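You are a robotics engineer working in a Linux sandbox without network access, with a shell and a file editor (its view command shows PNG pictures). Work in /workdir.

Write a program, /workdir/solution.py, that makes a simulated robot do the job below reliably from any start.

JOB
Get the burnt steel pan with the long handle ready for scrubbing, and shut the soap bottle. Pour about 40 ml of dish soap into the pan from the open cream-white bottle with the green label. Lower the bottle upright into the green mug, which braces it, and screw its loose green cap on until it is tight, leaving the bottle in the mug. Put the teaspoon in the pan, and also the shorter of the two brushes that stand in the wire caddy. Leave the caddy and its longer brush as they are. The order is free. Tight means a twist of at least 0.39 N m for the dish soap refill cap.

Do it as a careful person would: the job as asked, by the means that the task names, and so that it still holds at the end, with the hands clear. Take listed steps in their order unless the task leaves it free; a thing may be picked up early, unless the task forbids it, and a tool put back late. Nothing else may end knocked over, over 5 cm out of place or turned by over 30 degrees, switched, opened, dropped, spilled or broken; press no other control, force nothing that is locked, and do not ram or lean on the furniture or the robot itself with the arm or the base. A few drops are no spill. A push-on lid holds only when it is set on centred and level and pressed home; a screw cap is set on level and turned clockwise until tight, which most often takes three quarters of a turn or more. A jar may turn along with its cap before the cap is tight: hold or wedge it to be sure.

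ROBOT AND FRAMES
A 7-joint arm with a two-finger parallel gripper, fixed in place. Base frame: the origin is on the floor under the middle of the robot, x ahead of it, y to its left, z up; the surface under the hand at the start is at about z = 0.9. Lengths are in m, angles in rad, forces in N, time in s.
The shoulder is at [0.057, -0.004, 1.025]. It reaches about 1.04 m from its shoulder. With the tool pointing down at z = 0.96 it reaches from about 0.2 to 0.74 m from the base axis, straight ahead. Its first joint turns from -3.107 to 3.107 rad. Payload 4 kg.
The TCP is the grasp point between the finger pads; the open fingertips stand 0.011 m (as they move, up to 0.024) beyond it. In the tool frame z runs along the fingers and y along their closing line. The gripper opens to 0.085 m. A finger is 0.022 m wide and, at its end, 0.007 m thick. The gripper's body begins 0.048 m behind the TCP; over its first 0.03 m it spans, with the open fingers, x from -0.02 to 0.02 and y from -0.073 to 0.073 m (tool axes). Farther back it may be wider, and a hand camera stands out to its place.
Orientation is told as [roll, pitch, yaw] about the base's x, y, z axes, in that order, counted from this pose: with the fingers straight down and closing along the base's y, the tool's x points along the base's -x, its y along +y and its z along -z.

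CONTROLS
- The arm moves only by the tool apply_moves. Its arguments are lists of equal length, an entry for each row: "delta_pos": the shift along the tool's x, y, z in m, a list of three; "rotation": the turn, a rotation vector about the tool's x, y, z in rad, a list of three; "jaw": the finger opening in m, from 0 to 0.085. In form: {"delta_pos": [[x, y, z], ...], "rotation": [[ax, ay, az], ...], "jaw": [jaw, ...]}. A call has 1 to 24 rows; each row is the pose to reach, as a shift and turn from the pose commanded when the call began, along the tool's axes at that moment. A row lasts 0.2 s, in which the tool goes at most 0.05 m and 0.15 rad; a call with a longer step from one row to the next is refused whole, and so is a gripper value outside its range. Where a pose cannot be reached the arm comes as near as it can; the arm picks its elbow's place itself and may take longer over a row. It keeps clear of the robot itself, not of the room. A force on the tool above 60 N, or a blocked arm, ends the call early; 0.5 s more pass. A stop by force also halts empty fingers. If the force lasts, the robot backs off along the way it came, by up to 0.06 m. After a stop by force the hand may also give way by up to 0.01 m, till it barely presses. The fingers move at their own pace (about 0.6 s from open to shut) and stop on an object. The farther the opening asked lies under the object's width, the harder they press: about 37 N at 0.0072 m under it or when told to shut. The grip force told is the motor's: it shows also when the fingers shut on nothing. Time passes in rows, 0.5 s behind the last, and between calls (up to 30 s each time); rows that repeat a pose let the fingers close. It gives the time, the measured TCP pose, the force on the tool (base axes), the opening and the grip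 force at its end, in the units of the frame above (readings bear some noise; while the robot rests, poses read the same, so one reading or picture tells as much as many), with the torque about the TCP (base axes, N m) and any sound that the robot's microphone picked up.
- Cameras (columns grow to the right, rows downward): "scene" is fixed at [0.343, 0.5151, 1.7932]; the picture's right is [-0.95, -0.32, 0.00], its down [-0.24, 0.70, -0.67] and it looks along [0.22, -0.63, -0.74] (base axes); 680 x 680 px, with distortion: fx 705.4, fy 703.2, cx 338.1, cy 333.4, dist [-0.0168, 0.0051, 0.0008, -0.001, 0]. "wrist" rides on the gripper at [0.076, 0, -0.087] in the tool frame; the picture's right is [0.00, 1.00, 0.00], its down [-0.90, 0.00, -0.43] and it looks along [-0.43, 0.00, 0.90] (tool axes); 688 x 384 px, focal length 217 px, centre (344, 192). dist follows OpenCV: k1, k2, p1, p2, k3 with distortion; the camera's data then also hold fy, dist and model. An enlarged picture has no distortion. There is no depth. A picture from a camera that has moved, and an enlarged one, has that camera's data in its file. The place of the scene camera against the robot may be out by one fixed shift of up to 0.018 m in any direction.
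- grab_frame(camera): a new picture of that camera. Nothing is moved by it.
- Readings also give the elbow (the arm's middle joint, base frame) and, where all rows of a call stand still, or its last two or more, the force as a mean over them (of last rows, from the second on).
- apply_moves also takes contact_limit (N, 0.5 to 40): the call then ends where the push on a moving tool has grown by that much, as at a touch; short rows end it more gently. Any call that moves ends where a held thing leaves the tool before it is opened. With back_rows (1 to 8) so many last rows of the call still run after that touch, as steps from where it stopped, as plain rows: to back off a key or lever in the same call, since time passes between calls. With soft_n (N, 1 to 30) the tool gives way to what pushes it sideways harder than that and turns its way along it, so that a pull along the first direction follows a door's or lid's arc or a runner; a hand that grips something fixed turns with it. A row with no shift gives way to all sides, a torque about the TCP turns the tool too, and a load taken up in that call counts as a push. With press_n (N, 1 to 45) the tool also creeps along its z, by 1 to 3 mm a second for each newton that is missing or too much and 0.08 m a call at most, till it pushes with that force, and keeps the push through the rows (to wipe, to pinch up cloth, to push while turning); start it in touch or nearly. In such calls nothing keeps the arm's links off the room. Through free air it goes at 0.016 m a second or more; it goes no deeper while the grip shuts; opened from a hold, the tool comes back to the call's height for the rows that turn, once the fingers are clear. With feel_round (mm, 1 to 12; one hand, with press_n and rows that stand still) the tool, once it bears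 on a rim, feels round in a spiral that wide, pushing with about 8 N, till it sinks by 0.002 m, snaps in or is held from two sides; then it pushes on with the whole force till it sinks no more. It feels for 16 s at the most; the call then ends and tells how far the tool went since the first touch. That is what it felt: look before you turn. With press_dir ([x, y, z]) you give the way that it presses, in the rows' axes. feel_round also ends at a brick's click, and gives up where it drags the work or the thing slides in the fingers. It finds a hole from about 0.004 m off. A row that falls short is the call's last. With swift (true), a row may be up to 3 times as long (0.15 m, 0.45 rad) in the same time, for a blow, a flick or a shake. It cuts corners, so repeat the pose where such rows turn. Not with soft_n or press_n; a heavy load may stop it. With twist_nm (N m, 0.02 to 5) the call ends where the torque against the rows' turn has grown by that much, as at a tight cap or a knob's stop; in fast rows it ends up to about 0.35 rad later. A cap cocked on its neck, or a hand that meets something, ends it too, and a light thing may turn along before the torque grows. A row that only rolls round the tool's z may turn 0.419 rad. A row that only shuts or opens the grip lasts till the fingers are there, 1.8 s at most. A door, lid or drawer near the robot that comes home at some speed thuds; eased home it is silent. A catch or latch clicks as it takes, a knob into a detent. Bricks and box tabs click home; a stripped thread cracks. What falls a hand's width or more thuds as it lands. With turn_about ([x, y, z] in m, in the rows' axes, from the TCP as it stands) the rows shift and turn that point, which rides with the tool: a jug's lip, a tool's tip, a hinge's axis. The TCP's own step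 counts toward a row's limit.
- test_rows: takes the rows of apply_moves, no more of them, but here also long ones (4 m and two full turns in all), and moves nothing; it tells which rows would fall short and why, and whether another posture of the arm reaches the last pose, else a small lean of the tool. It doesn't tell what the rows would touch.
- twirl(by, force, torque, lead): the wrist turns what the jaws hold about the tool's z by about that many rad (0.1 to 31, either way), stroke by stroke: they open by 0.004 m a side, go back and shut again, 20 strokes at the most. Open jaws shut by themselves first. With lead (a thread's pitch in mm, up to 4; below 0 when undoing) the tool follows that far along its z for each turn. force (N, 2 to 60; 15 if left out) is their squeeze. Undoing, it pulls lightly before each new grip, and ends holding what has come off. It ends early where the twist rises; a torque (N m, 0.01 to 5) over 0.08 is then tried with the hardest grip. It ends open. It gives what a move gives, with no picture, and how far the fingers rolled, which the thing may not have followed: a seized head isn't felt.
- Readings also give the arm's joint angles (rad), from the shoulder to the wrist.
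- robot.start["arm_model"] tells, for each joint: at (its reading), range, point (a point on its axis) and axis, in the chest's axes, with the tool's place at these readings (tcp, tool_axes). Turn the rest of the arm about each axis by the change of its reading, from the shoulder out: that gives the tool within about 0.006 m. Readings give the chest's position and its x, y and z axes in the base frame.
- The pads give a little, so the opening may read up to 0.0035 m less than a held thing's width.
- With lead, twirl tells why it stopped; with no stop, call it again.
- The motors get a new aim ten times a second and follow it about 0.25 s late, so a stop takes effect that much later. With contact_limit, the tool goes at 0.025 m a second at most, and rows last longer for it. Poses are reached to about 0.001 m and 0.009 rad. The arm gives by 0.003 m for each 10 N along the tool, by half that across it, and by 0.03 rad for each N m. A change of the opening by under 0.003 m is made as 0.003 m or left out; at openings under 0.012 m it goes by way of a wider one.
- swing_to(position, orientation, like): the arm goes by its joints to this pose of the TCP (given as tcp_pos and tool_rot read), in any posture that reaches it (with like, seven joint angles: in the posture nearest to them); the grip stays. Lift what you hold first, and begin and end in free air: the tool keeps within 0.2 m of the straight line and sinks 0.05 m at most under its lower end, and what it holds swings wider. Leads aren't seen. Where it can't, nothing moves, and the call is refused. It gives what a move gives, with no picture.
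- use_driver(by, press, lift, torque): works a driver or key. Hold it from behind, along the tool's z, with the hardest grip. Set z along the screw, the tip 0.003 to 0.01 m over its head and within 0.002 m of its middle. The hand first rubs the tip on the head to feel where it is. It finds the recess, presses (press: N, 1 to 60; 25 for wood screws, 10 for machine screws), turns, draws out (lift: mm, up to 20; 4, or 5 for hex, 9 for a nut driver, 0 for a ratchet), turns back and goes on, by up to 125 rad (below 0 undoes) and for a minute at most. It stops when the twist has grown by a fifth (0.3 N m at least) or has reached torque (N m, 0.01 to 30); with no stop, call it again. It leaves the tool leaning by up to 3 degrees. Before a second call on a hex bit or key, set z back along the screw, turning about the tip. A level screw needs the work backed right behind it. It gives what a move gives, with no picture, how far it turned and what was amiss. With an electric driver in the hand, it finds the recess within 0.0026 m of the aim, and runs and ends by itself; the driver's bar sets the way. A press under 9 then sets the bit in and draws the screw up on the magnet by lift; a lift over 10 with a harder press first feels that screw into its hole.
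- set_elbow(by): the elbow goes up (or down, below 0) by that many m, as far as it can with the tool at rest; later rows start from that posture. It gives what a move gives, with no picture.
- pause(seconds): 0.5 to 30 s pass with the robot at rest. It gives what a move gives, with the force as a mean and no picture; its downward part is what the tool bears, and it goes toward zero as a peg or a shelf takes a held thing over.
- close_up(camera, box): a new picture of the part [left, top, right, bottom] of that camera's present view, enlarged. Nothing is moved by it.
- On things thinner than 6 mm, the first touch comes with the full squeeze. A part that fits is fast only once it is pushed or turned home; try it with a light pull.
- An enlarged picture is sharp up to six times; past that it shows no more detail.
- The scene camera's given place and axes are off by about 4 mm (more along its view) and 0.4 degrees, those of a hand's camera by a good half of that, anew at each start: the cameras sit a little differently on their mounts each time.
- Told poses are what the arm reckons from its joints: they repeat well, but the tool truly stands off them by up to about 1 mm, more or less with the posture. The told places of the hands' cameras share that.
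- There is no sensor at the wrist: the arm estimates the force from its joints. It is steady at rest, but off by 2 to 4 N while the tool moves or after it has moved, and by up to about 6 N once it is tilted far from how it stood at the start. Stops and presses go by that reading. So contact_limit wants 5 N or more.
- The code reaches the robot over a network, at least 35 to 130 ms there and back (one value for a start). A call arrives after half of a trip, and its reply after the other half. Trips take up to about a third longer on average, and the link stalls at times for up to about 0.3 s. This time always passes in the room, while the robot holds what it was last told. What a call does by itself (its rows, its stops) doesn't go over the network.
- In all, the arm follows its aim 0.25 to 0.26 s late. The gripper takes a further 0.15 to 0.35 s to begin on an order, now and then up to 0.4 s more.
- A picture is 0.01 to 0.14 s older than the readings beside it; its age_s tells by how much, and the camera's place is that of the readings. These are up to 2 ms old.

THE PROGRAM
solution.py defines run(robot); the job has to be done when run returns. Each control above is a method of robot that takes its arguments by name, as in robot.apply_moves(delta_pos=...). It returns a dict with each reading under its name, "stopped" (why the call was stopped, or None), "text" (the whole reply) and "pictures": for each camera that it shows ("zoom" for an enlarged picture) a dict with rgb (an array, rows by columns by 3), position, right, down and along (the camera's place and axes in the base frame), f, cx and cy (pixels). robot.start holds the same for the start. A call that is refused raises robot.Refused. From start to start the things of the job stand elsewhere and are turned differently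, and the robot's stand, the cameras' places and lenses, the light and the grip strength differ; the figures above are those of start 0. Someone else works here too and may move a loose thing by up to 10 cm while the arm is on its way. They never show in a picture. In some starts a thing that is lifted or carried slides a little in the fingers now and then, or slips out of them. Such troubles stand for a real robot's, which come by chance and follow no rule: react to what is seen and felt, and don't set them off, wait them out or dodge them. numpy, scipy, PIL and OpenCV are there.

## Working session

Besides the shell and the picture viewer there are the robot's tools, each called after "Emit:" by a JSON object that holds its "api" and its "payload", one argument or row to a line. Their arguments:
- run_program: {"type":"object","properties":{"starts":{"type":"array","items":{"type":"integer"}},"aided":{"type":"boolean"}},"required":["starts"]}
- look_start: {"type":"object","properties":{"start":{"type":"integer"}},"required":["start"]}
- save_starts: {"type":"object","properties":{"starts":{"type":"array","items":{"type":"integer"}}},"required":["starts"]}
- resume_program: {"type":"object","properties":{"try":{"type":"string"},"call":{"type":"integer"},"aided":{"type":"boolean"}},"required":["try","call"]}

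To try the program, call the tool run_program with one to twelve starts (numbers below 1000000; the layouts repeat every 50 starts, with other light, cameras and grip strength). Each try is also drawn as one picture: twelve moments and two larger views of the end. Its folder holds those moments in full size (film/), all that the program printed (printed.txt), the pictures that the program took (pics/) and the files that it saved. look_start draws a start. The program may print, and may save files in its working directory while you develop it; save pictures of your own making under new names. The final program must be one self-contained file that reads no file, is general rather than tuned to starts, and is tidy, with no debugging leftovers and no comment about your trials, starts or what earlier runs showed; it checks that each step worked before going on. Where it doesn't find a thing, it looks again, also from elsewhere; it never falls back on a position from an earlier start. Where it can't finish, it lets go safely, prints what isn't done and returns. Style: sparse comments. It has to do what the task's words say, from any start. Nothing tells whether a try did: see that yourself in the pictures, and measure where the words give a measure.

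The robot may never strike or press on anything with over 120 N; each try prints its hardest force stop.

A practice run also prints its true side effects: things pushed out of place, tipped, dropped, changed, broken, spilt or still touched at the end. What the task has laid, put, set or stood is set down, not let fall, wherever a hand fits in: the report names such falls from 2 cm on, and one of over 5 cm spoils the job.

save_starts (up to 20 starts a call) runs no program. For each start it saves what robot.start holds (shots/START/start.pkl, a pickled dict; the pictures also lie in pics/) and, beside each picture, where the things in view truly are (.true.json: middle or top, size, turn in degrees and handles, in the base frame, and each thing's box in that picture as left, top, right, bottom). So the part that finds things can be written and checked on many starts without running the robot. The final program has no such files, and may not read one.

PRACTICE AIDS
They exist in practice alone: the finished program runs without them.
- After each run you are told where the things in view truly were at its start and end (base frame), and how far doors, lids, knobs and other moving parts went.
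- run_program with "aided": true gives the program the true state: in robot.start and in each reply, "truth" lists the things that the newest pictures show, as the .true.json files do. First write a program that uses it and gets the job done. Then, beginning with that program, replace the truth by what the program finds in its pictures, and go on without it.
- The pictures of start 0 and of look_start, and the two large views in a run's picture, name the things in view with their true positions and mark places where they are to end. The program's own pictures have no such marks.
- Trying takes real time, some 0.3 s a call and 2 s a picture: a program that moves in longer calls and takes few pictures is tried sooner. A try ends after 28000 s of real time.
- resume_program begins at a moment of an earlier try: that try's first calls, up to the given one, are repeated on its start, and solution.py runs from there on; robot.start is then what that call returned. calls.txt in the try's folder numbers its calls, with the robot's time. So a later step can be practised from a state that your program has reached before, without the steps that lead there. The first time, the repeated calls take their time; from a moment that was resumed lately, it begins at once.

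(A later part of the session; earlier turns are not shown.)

View /workdir/view/a.png

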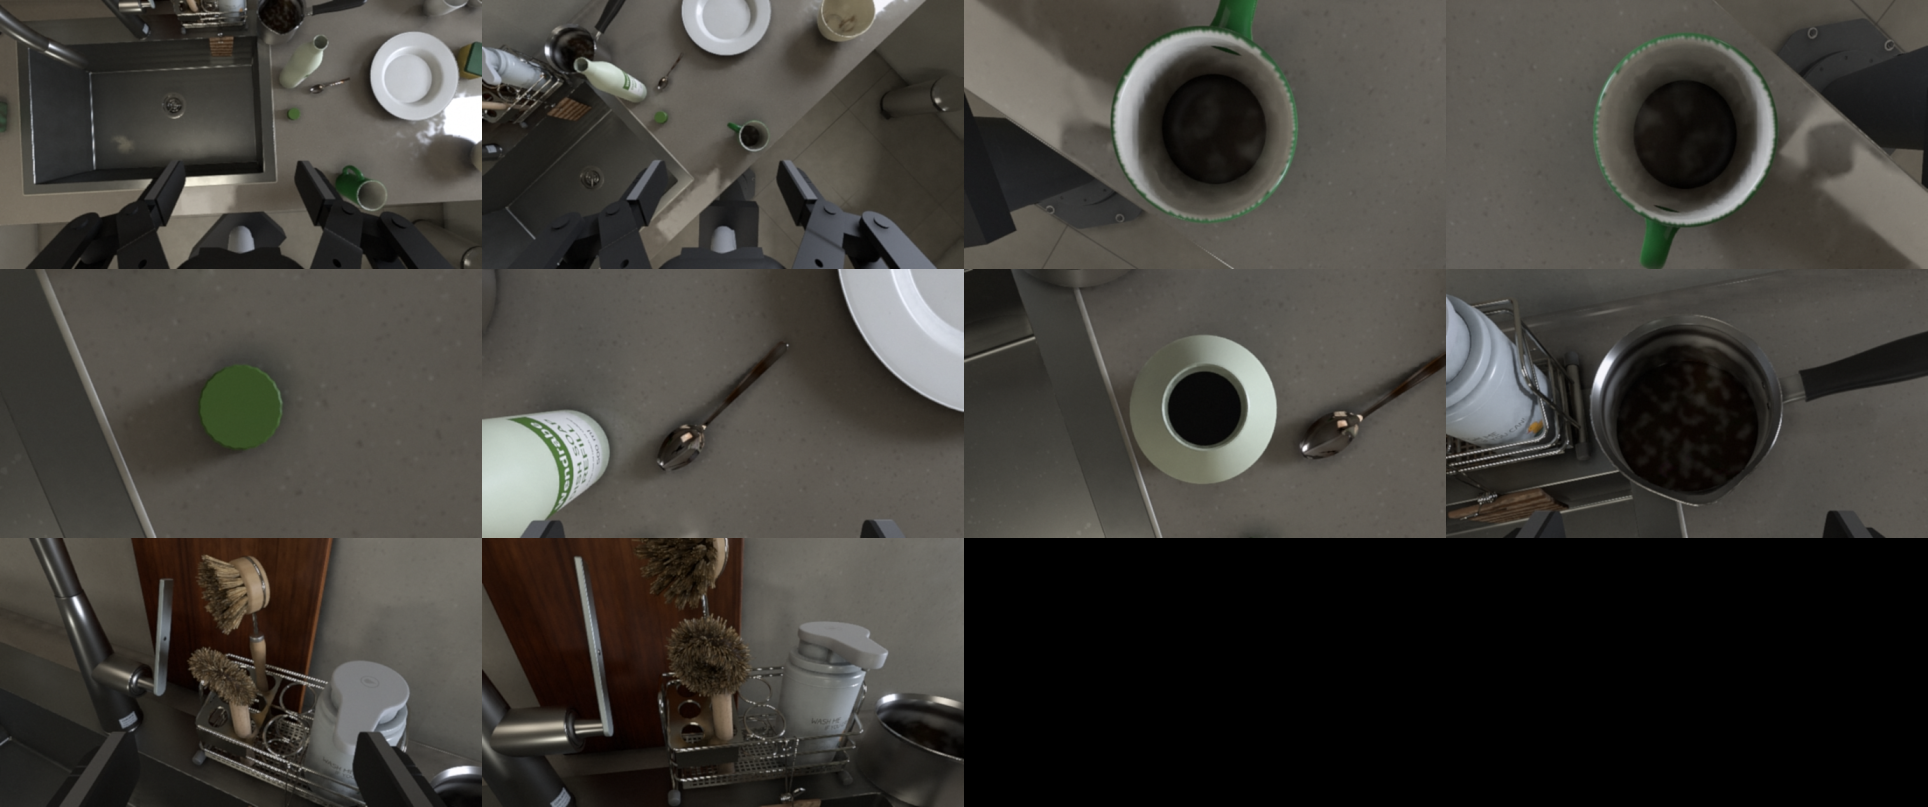

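```bash
cd /workdir; ls; ls dev dev/src runs; cat dev/src/a_base.py
```

```text
dev
pics
runs
shots
solution.py
start0
view
dev:
collect.py
common.py
e1.py
e2.py
e3.py
e4.py
e5.py
e6.py
e7.py
e8.py
kin0.py
lib0.py
sh.py
src
t1.py
t2.py
t3.py
t4.py
t5.py
t6.py

dev/src:
a_base.py
b_arm.py
c_cam.py

runs:
004_start4
005_start4
006_start4
007_start4
008_start4
009_start4
010_start4
011_start4
012_start4
013_start4
014_start4
015_start4
016_start4
017_start0
017_start35
"""Soap the pan, cap the bottle in the mug, and lay the teaspoon and the short brush in the pan."""
import cv2
import numpy as np
from scipy import ndimage, optimize
from scipy.spatial.transform import Rotation

UP = np.array([0.0, 0.0, 1.0])
DOWNWARD = np.diag([-1.0, 1.0, -1.0])
COUNTER = 0.9
OPEN = 0.085

# Sizes of the things; heights count from each thing's foot.
BOTTLE_R, BOTTLE_H, SHOULDER_H, NECK_R, NECK_H, BOTTLE_WALL = 0.033, 0.19, 0.13, 0.0145, 0.17, 0.0012
MUG_R, MUG_H, MUG_FLOOR = 0.040, 0.094, 0.007
CAP_R, CAP_H = 0.0183, 0.0175
PAN_R, PAN_H, PAN_FLOOR, PAN_REACH = 0.069, 0.068, 0.004, 0.215
SPOON_L = 0.14
BRUSH_R, BRUSH_GRIP_H, BRUSH_FOOT = 0.0085, 0.10, 0.078


class Trouble(Exception):
    """A step did not work out."""


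def unit(v):
    v = np.asarray(v, float)
    return v / np.linalg.norm(v, axis=-1, keepdims=True)


def heading(azimuth):
    return np.stack([np.cos(azimuth), np.sin(azimuth), np.zeros_like(azimuth)], -1)


def azimuth_of(v):
    return float(np.arctan2(v[1], v[0]))


def wrap(angle):
    return (angle + np.pi) % (2 * np.pi) - np.pi


def above(p, height=0.0):
    return np.array([p[0], p[1], COUNTER + height])


def apart(p, q):
    return float(np.hypot(p[0] - q[0], p[1] - q[1]))


def turn(rotvec):
    return cv2.Rodrigues(np.array(rotvec, float))[0]


def turn_of(R):
    return Rotation.from_matrix(R).as_rotvec()


def tool_axes(azimuth, tilt=0.0, roll=0.0):
    """Fingers tilted from straight down toward the azimuth, with the camera on that side."""
    return turn(azimuth * UP) @ turn([0, -tilt, 0]) @ DOWNWARD @ turn([0, 0, np.pi + roll])


def ring(count):
    return heading(np.arange(count) * 2 * np.pi / count)


def ramp(x, low, high):
    return np.clip((x - low) / (high - low), 0.0, 1.0)


def fingertip(jaw):
    """How far the fingertips stand beyond the TCP at this opening."""
    return float(np.interp(jaw, [0.0, 0.025, 0.045, 0.065, OPEN], [0.024, 0.024, 0.022, 0.018, 0.011]))


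def beads(a, b, radius, count):
    """Spheres (x, y, z, radius) along a line."""
    return np.c_[np.linspace(a, b, count), np.full(count, radius)]


def hand_spheres(jaw):
    half = jaw / 2
    parts = [beads([0, 0, -0.10], [0, 0, -0.13], 0.039, 3), beads([0, 0, -0.16], [0, 0, -0.31], 0.047, 6),
             beads([0.066, -0.028, -0.155], [0.066, 0.028, -0.155], 0.026, 3),
             [[0.083, 0, -0.099, 0.028], [-0.052, 0, -0.092, 0.027]]]
    for side in (-1, 1):
        knuckle = side * (0.033 + 0.5 * half)
        parts += [beads([0, side * (half + 0.003), fingertip(jaw) - 0.011], [0, side * (half + 0.006), -0.015], 0.011, 3),
                  beads([0, side * (half + 0.012), -0.028], [0, knuckle, -0.048], 0.017, 3),
                  beads([0, knuckle, -0.066], [0, side * 0.012, -0.072], 0.022, 3)]
    return np.vstack(parts)


class Kinematics:
    def __init__(self, start):
        model = start["arm_model"]
        origin, axes = np.array(start["chest position"]), np.array(start["chest axes"])
        self.at = np.array(model["at"])
        self.low, self.high = np.array(model["range"]).T
        self.points = np.array(model["point"]) @ axes + origin
        self.axes = unit(np.array(model["axis"]) @ axes)
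        self.tcp = np.array(model["tcp"]) @ axes + origin
        self.tool = Rotation.from_matrix((np.array(model["tool_axes"]) @ axes).T).as_matrix()
        self.shoulder = np.array([*self.points[0, :2], self.points[1, 2]])
        self.upper, self.fore, self.hand = np.linalg.norm(np.diff([*self.points[1::2], self.tcp], axis=0), axis=1)

    def forward(self, q):
        """The TCP, the tool's axes, and a point and the axis of each joint."""
        R, shift = np.eye(3), np.zeros(3)
        points, axes = np.empty((7, 3)), np.empty((7, 3))
        for i in range(7):
            points[i], axes[i] = R @ self.points[i] + shift, R @ self.axes[i]
            R = R @ turn(self.axes[i] * (q[i] - self.at[i]))
            shift = points[i] - R @ self.points[i]
        return R @ self.tcp + shift, R @ self.tool, points, axes

    def follow(self, q, p, R):
        """The posture that reaches the pose from a nearby posture, or None."""
        for k in range(25):
            tcp, tool, points, axes = self.forward(q)
            error = np.r_[p - tcp, 0.3 * turn_of(R @ tool.T)]
            if k > 3 and np.linalg.norm(error) < 5e-4:
                return q
            J = np.vstack([np.cross(axes, tcp - points).T, 0.3 * axes.T])
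            inverse = J.T @ np.linalg.inv(J @ J.T + 1e-4 * np.eye(6))
            ease = np.clip(self.low + 0.4 - q, 0, None) - np.clip(q - self.high + 0.4, 0, None)
            ease[2] -= 0.2 * q[2]
            step = inverse @ error + (k < 3) * (np.eye(7) - inverse @ J) @ ease
            q = np.clip(q + step * min(1.0, 0.4 / (np.abs(step).max() + 1e-9)), self.low, self.high)
        return None

    def solve(self, p, R):
        """The elbow-up posture farthest from the joints' limits, or None."""
        wrist = p - self.hand * R[:, 2] - self.shoulder
        span = np.linalg.norm(wrist)
        bend = (span ** 2 - self.upper ** 2 - self.fore ** 2) / (2 * self.upper * self.fore)
        if not -0.9 < bend < 0.995:
            return None
        q = np.zeros(7)
        q[0], q[3] = azimuth_of(wrist), np.arccos(bend)
        q[1] = np.arccos(wrist[2] / span) - np.arctan2(self.fore * np.sin(q[3]), self.upper + self.fore * bend)
        _, tool, _, axes = self.forward(q)
        basis = np.array([np.cross(axes[5], axes[4]), axes[5], axes[4]])
        M = basis @ R @ tool.T @ basis.T
        a, b, c = np.arctan2(M[1, 2], M[0, 2]), np.arccos(np.clip(M[2, 2], -1, 1)), np.arctan2(M[2, 1], -M[2, 0])
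        c *= np.sign(axes[4] @ axes[6])
        found = [self.follow(np.r_[q[:4], seed], p, R) for seed in ([a, b, c], [wrap(a + np.pi), -b, wrap(c + np.pi)])]
        return max((q for q in found if q is not None), key=lambda q: self.margin(q) - 0.05 * abs(q[4]), default=None)

    def margin(self, q):
        return float(min((q - self.low).min(), (self.high - q).min()))

    def radial(self, p):
        return azimuth_of(p - self.shoulder)
```

```bash
cd /workdir; cat dev/src/b_arm.py dev/src/c_cam.py dev/collect.py dev/common.py dev/sh.py
```

```text
def post_distance(P, centre, radius, top):
    out = np.hypot(P[:, 0] - centre[0], P[:, 1] - centre[1]) - radius
    return corner_distance(out, P[:, 2] - COUNTER - top)


def corner_distance(*gaps):
    gaps = np.array(gaps)
    return np.linalg.norm(np.maximum(gaps, 0), axis=0) + np.minimum(gaps.max(axis=0), 0)


def rod_distance(P, a, b, radius):
    along = np.clip((P - a) @ (b - a) / ((b - a) @ (b - a)), 0, 1)
    return np.linalg.norm(P - a - along[:, None] * (b - a), axis=1) - radius


class World:
    """Where the things were last seen, and how near a set of spheres comes to them."""

    def __init__(self):
        self.at = {}
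        self.facing = {}
        self.inward = None

    def distances(self, P):
        at, facing = self.at, self.facing
        yield "counter", P[:, 2] - COUNTER
        if "bottle" in at:
            for radius, top in ((BOTTLE_R, 0.145), (0.027, 0.163), (0.02, 0.2)):
                yield "bottle", post_distance(P, at["bottle"], radius, top)
        if "mug" in at:
            yield "mug", post_distance(P, at["mug"], MUG_R, MUG_H)
            if "mug" in facing:
                yield "mug", post_distance(P, at["mug"] + 0.06 * heading(facing["mug"]), 0.017, 0.085)
        if "cap" in at:
            yield "cap", post_distance(P, at["cap"], CAP_R, CAP_H)
        if "spoon" in at and "spoon" in facing:
            half = heading(facing["spoon"]) * (SPOON_L / 2 - 0.01)
            yield "spoon", rod_distance(P, above(at["spoon"]) - half, above(at["spoon"]) + half, 0.012)
        if "pan" in at:
            wall = np.abs(np.hypot(*(P - at["pan"]).T[:2]) - PAN_R + 0.003) - 0.004
            yield "pan", corner_distance(wall, P[:, 2] - COUNTER - PAN_H)
            if "pan" in facing:
                way = heading(facing["pan"])
                yield "pan", rod_distance(P, above(at["pan"], 0.056) + PAN_R * way,
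                                          above(at["pan"], 0.087) + (PAN_REACH - 0.01) * way, 0.013)
        if self.inward is None:
            return
        depth = P @ self.inward
        backs = [at[name] @ self.inward + room for name, room in (("pan", PAN_R), ("caddy", 0.12)) if name in at]
        if backs:
            yield "wall", max(backs) - depth
        if "caddy" in at:
            along = np.cross(UP, self.inward)
            if "pan" in at and (at["caddy"] - at["pan"]) @ along < 0:
                along = -along
            front, side, height = at["caddy"] @ self.inward - depth, (P - at["caddy"]) @ along, P[:, 2] - COUNTER
            yield "caddy", corner_distance(front - 0.045, np.abs(side) - 0.155, height - 0.165)
            yield "caddy", corner_distance(front - 0.04, np.abs(side - 0.03) - 0.08, height - 0.25)
            yield "tap", corner_distance(front - 0.22, np.abs(side - 0.2) - 0.04, height - 0.40)

    def clearance(self, spheres, skip=()):
        return min((float((d - spheres[:, 3]).min()) for name, d in self.distances(spheres[:, :3]) if name not in skip),
                   default=1.0)


def between(a, b, step, swivel):
    """Poses from a to b, at most a step and a swivel apart."""
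    spin = turn_of(a[1].T @ b[1])
    count = int(max(1, np.ceil(np.linalg.norm(b[0] - a[0]) / step), np.ceil(np.linalg.norm(spin) / swivel)))
    return [(a[0] + (b[0] - a[0]) * k / count, a[1] @ turn(spin * k / count)) for k in range(1, count + 1)]


def placed(spheres, p, R):
    return np.c_[spheres[:, :3] @ R.T + p, spheres[:, 3]]


class Arm:
    def __init__(self, robot, world):
        self.robot, self.world = robot, world
        self.model = Kinematics(robot.start)
        self.jaw = OPEN
        self.load = None
        self.note(robot.start)

    def note(self, reply):
        self.p = np.array(reply["tcp_pos"])
        self.R = Rotation.from_euler("xyz", reply["tool_rot"]).as_matrix() @ DOWNWARD
        self.q = np.array(reply["joint angles"])
        self.width = reply["gripper_width"]
        self.force, self.torque = np.array(reply.get("mean force", reply["force"])), np.array(reply["torque"])
        self.time = reply["t"]
        self.stopped = reply["stopped"]

    def rows(self, poses, **options):
        self.note(self.robot.apply_moves(delta_pos=[(self.R.T @ (p - self.p)).tolist() for p, _ in poses],
                                         rotation=[turn_of(self.R.T @ R).tolist() for _, R in poses],
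                                         jaw=[float(self.jaw)] * len(poses), **options))

    def trace(self, poses, step=0.04, swivel=0.12, **options):
        """Moves through the poses; False where the arm was stopped or fell short."""
        path = [row for a, b in zip([(self.p, self.R)] + poses, poses) for row in between(a, b, step, swivel)]
        size = int(np.ceil(len(path) / np.ceil(len(path) / 24)))
        for k in range(0, len(path), size):
            part = path[k:k + size]
            self.rows(part, **options)
            if self.stopped or not self.near(*part[-1], 0.006, 0.025):
                return False
        return True

    def go(self, p, R=None, **options):
        return self.trace([(p, self.R if R is None else R)], **options)

    def near(self, p, R, shift, angle):
        return np.linalg.norm(p - self.p) < shift and np.linalg.norm(turn_of(self.R.T @ R)) < angle

    def settle(self, p, R, shift=0.0006, angle=0.005):
        for _ in range(4):
            if self.near(p, R, shift, angle):
                return
            self.go(p, R)

    def feel(self, p, R=None, limit=6.0, step=0.003):
        """Creeps toward the pose; True where something was touched on the way."""
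        self.go(p, R, step=step, contact_limit=limit)
        return bool(self.stopped)

    def grip(self, jaw):
        self.jaw = jaw
        self.rows([(self.p, self.R)] * 2)

    def wait(self, seconds):
        self.note(self.robot.pause(seconds=seconds))

    def body(self, p, R, q=None, jaw=None):
        """Spheres over the hand and its load and, given a posture, over the arm's links."""
        spheres = hand_spheres(self.width if jaw is None else jaw)
        parts = [placed(spheres if self.load is None else np.vstack([spheres, self.load]), p, R)]
        if q is not None:
            shoulder, elbow, wrist = self.model.forward(q)[2][1::2]
            parts += [beads(shoulder, elbow, 0.052, 10)[2:], beads(elbow, wrist, 0.052, 8)]
        return np.vstack(parts)

    def room(self, poses, skip=(), jaw=None, q=None):
        """The least clearance along the poses and the postures that reach them; -1 where one is out of reach."""
        least, postures = 1.0, []
        for p, R in poses:
            q = self.model.solve(p, R) if q is None else self.model.follow(q, p, R)
            if q is None or self.model.margin(q) < 0.06:
                return -1.0, None
            least = min(least, self.world.clearance(self.body(p, R, q, jaw), skip))
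            postures.append(q)
        return least, np.array(postures)

    def swing_room(self, a, b):
        postures = np.linspace(a, b, int(np.abs(b - a).max() / 0.08) + 3)
        return min(self.world.clearance(self.body(*self.model.forward(q)[:2], q)) for q in postures)

    def swing(self, q, splits=2):
        p, R = self.model.forward(q)[:2]
        try:
            self.note(self.robot.swing_to(position=p.tolist(), like=q.tolist(),
                                          orientation=Rotation.from_matrix(R @ DOWNWARD).as_euler("xyz").tolist()))
        except self.robot.Refused:
            return splits > 0 and self.swing((self.q + q) / 2, splits - 1) and self.swing(q, splits - 1)
        return not self.stopped

    def raised(self, p, R, height):
        """The pose lifted to that height, and drawn toward the robot as far as reach requires."""
        for back in (0.0, 0.04, 0.08, 0.12, 0.18):
            top = np.array([p[0], p[1], max(p[2], COUNTER + height)]) - back * heading(self.model.radial(p))
            q = self.model.solve(top, R)
            if q is not None and self.model.margin(q) > 0.05:
                return top
        return p

    def travel(self, p, R):
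        """Goes through free air to the pose, over whatever is in the way."""
        goal = self.model.solve(p, R)
        if goal is None:
            raise Trouble("a pose is out of reach")
        routes = []
        for height in (0.0, 0.16, 0.24, 0.30, 0.36):
            first, second = self.raised(self.p, self.R, height), self.raised(p, R, height)
            a, b = self.model.follow(self.q, first, self.R), self.model.follow(goal, second, R)
            if a is not None and b is not None:
                routes.append((self.swing_room(a, b), first, b))
                if routes[-1][0] > 0.035:
                    break
        room, first, b = max(routes, key=lambda route: route[0], default=(-1.0, None, None))
        if room < 0.005:
            raise Trouble("no free way was found")
        if np.linalg.norm(first - self.p) > 0.003:
            self.go(first)
        if not self.swing(b) and self.stopped:
            raise Trouble("the arm was stopped on its way")
        if not self.near(p, R, 0.003, 0.015) and not self.go(p, R, step=0.03):
            raise Trouble("the arm did not get to its pose")


EYE = np.array([0.076, 0.0, -0.087])
EYE_AXES = np.array([[0.0, 1.0, 0.0], [-0.902, 0.0, -0.4317], [-0.4317, 0.0, 0.902]])


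class View:
    """A picture with its camera; the correction is a shift and a turn in the camera's own axes."""

    def __init__(self, picture, on_hand, correction=None):
        self.rgb, self.on_hand = picture["rgb"], on_hand
        self.told = np.array(picture["position"], float)
        self.told_axes = Rotation.from_matrix([picture["right"], picture["down"], picture["along"]]).as_matrix()
        self.focal = np.array([picture["f"], picture.get("fy", picture["f"])], float)
        self.centre = np.array([picture["cx"], picture["cy"]], float) - 0.5
        self.dist = picture.get("dist")
        self.correct(np.zeros(6) if correction is None else correction)

    def correct(self, correction):
        self.position = self.told + correction[:3] @ self.told_axes
        self.axes = turn(correction[3:]) @ self.told_axes

    def project(self, P):
        local = (np.asarray(P, float) - self.position) @ self.axes.T
        flat = local[..., :2] / np.maximum(local[..., 2:], 1e-3)
        if self.dist is not None:
            k1, k2, p1, p2, k3 = self.dist
            x, y = np.clip(flat[..., 0], -1.5, 1.5), np.clip(flat[..., 1], -1.5, 1.5)
            r2 = x * x + y * y
            gain = 1 + r2 * (k1 + r2 * (k2 + r2 * k3))
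            flat = np.stack([x * gain + 2 * p1 * x * y + p2 * (r2 + 2 * x * x),
                             y * gain + p1 * (r2 + 2 * y * y) + 2 * p2 * x * y], -1)
        return flat * self.focal + self.centre

    def ray(self, pixel):
        flat = (np.asarray(pixel, float) - self.centre) / self.focal
        return unit(np.concatenate([flat, np.ones_like(flat[..., :1])], -1) @ self.axes)

def run(robot):
    W=World();a=Arm(robot,W)
    T={t['name']:t for t in robot.start['truth']}
    g=lambda n:np.array(T[n]['centre']);y=lambda n:np.radians(T[n]['yaw'])
    br=g('coconut fibre pot brush');n=y('coconut fibre pot brush')-np.radians(130)
    W.inward=heading(n);left=np.cross(UP,W.inward)
    W.at=dict(bottle=above(g('dish soap refill bottle')),mug=above(g('used mug')-0.019*heading(y('used mug'))),pan=above(g('burnt milk pan')-0.075*heading(y('burnt milk pan'))),spoon=above(g('used teaspoon')),caddy=above(br+0.01*W.inward-0.006*left),cap=above(br-0.283*W.inward-0.285*left))
    def snap(X,rad):
        v=View(dict(robot.start['pictures']['wrist'],position=a.p+a.R@EYE,right=a.R@EYE_AXES[0],down=a.R@EYE_AXES[1],along=a.R@EYE_AXES[2]),True)
        u=v.project(X);r=217*rad/((X-v.position)@v.axes[2])
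        robot.close_up(camera='wrist',box=[int(max(0,u[0]-r)),int(max(0,u[1]-r)),int(min(688,u[0]+r)),int(min(384,u[1]+r))])
    def look(X,dist,rad,opts,off=0):
        for da,tilt in opts:
            R=tool_axes(a.model.radial(X)+da,tilt);p=X+dist*UP-R@EYE+off
            if a.room([(p,R)])[0]>0.02:
                a.travel(p,R);snap(X,rad);return
        print('no view',X);snap(a.p,0.1)
    az=a.model.radial((W.at['pan']+W.at['mug']+W.at['bottle'])/3)
    for d in (0.35,-0.35):
        a.travel(above(a.model.shoulder,0.38)+0.4*heading(az+d),tool_axes(az+d,0.45));robot.grab_frame(camera='wrist')
    O=[(0,0.3),(0,0.1),(0,0.5),(0.6,0.3),(-0.6,0.3),(1.2,0.2),(-1.2,0.2)]
    rng=np.random.default_rng();j=lambda s:np.r_[rng.normal(0,s,2),0]
    look(above(W.at['mug'],MUG_H),0.17,0.06,[(1.57,0.1)],j(0.004));look(above(W.at['mug'],MUG_H),0.17,0.06,[(-1.57,0.1)],j(0.002))
    look(above(W.at['cap'],CAP_H),0.31,0.06,O,j(0.01))
    look(above(W.at['spoon']),0.33,0.11,O,j(0.01))
    look(above(W.at['bottle'],BOTTLE_H),0.16,0.045,O,j(0.006))
    look(above(W.at['pan'],PAN_H),0.25,0.10,[(0,0.65),(0.4,0.65),(-0.4,0.65)],j(0.005)-0.08*heading(a.model.radial(W.at['pan'])))
    for d in (0.45,-0.15):
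        R=tool_axes(n+d,1.3);X=above(W.at['caddy'],0.15);a.travel(X-0.2*heading(n+d)+0.07*UP-R@EYE+j(0.008)+(0.1*UP if d>0 else 0),R);snap(X,0.12)
import pickle, json, numpy as np, cv2
def load(s):
    d=pickle.load(open(f'/workdir/shots/{s}/start.pkl','rb'))
    T={}
    for c in ('wrist','scene'):
        for t in json.load(open(f'/workdir/shots/{s}/pics/000_{c}.true.json'))['things']:
            T[t['name']]=t
    return d,T
def sheet(ims,cols,path):
    h=max(i.shape[0] for i in ims);w=max(i.shape[1] for i in ims)
    rows=(len(ims)+cols-1)//cols
    o=np.zeros((rows*h,cols*w,3),np.uint8)
    for k,i in enumerate(ims):
        o[k//cols*h:k//cols*h+i.shape[0],k%cols*w:k%cols*w+i.shape[1]]=i
    cv2.imwrite(path,o[...,::-1])
def pic(path):
    c={k:(np.array(v) if isinstance(v,list) else v) for k,v in json.load(open(path+'.json')).items()}
    c['rgb']=cv2.imread(path+'.png')[...,::-1].copy(); return c
import sys,cv2
from common import *
cols=int(sys.argv[1]); sc=float(sys.argv[2])
ims=[cv2.resize(cv2.imread(f)[...,::-1],None,fx=sc,fy=sc,interpolation=cv2.INTER_AREA) for f in sys.argv[3:]]
sheet(ims,cols,'/workdir/view/a.png')
```

View /workdir/start0/pics/000_scene.png

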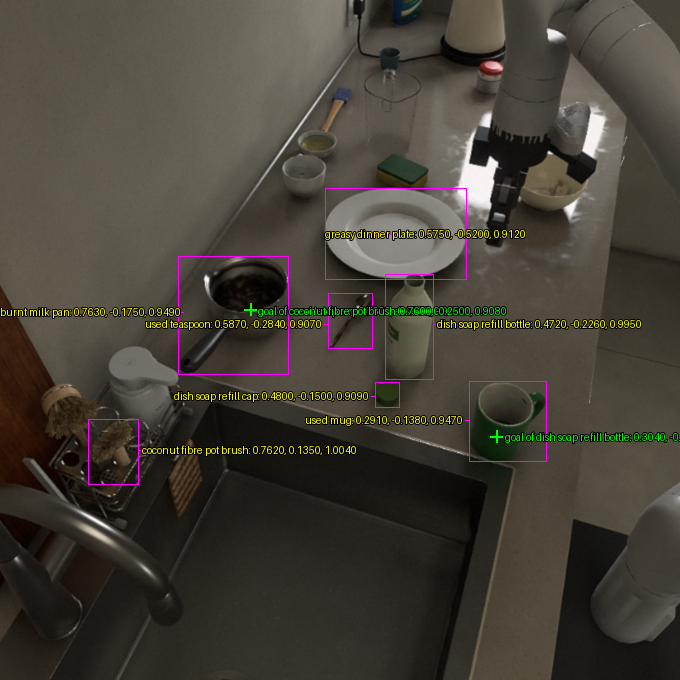

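```bash
cd /workdir; ls runs/017_start0/pics | grep -v json; cd dev; python3 sh.py 3 0.7 $(ls ../runs/017_start35/pics/*.png | grep -v scene)
```

```text
000_scene.png
000_wrist.png
003_wrist.png
005_wrist.png
008_zoom.png
011_zoom.png
014_zoom.png
018_zoom.png
021_zoom.png
024_zoom.png
027_zoom.png
032_zoom.png
```

View /workdir/view/a.png

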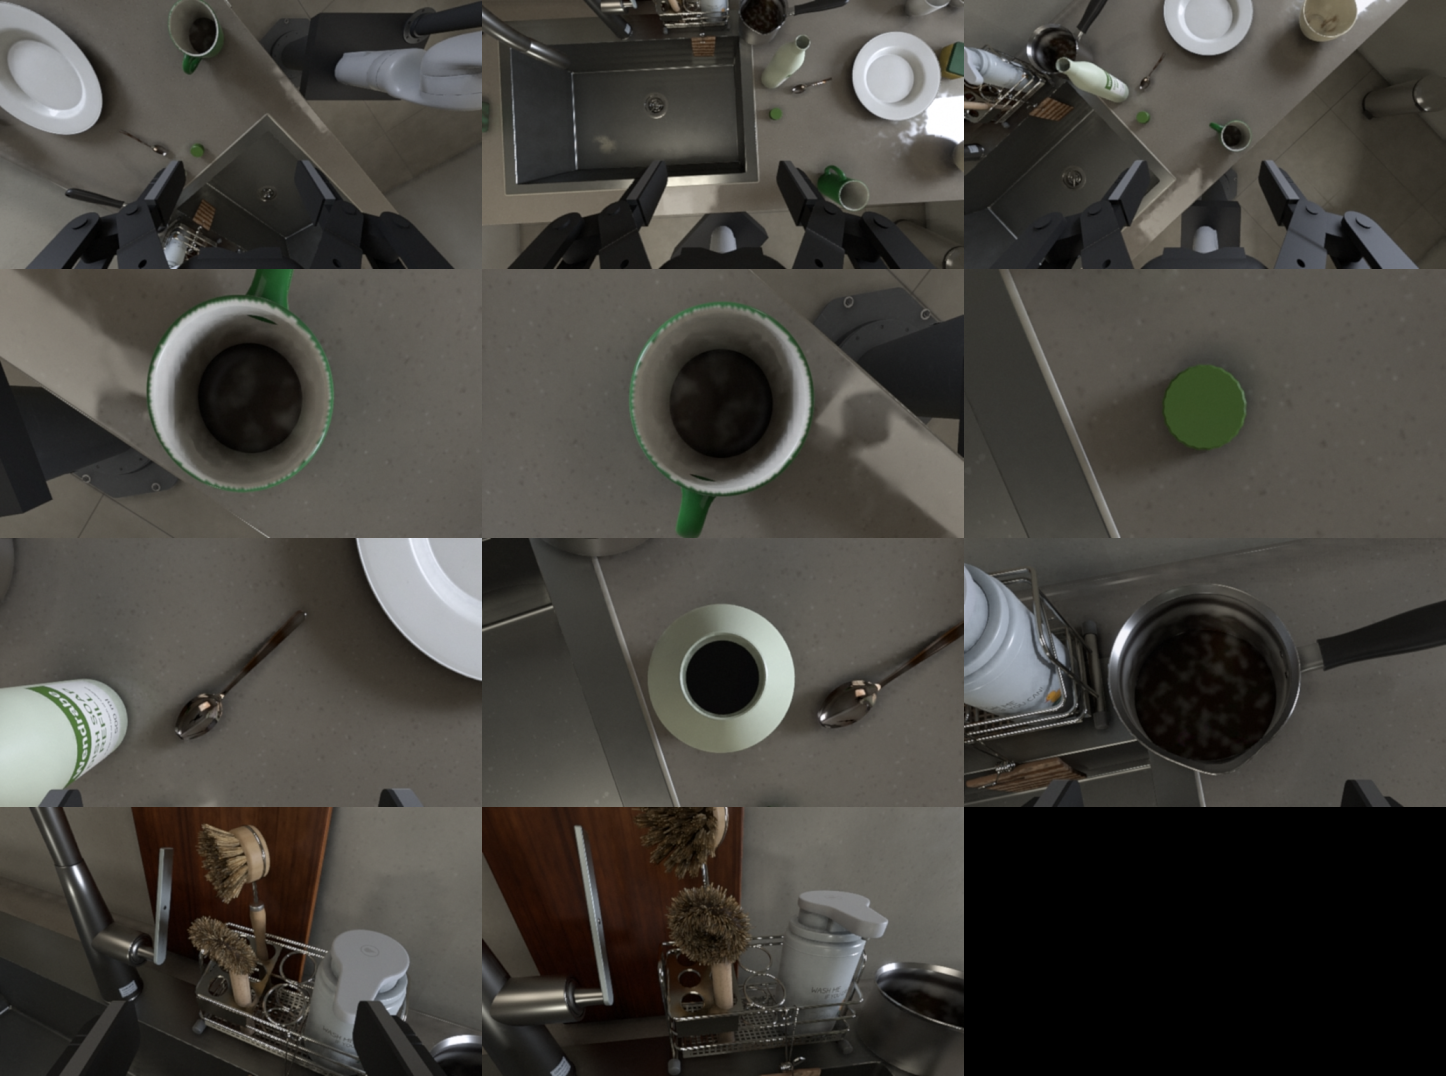

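```bash
cd /workdir/dev; python3 sh.py 4 0.55 $(for s in 1 5 9 13 17 21 25 29 33 35 41 47; do echo ../shots/$s/pics/000_scene.png; done)
```

```text
(no output)
```

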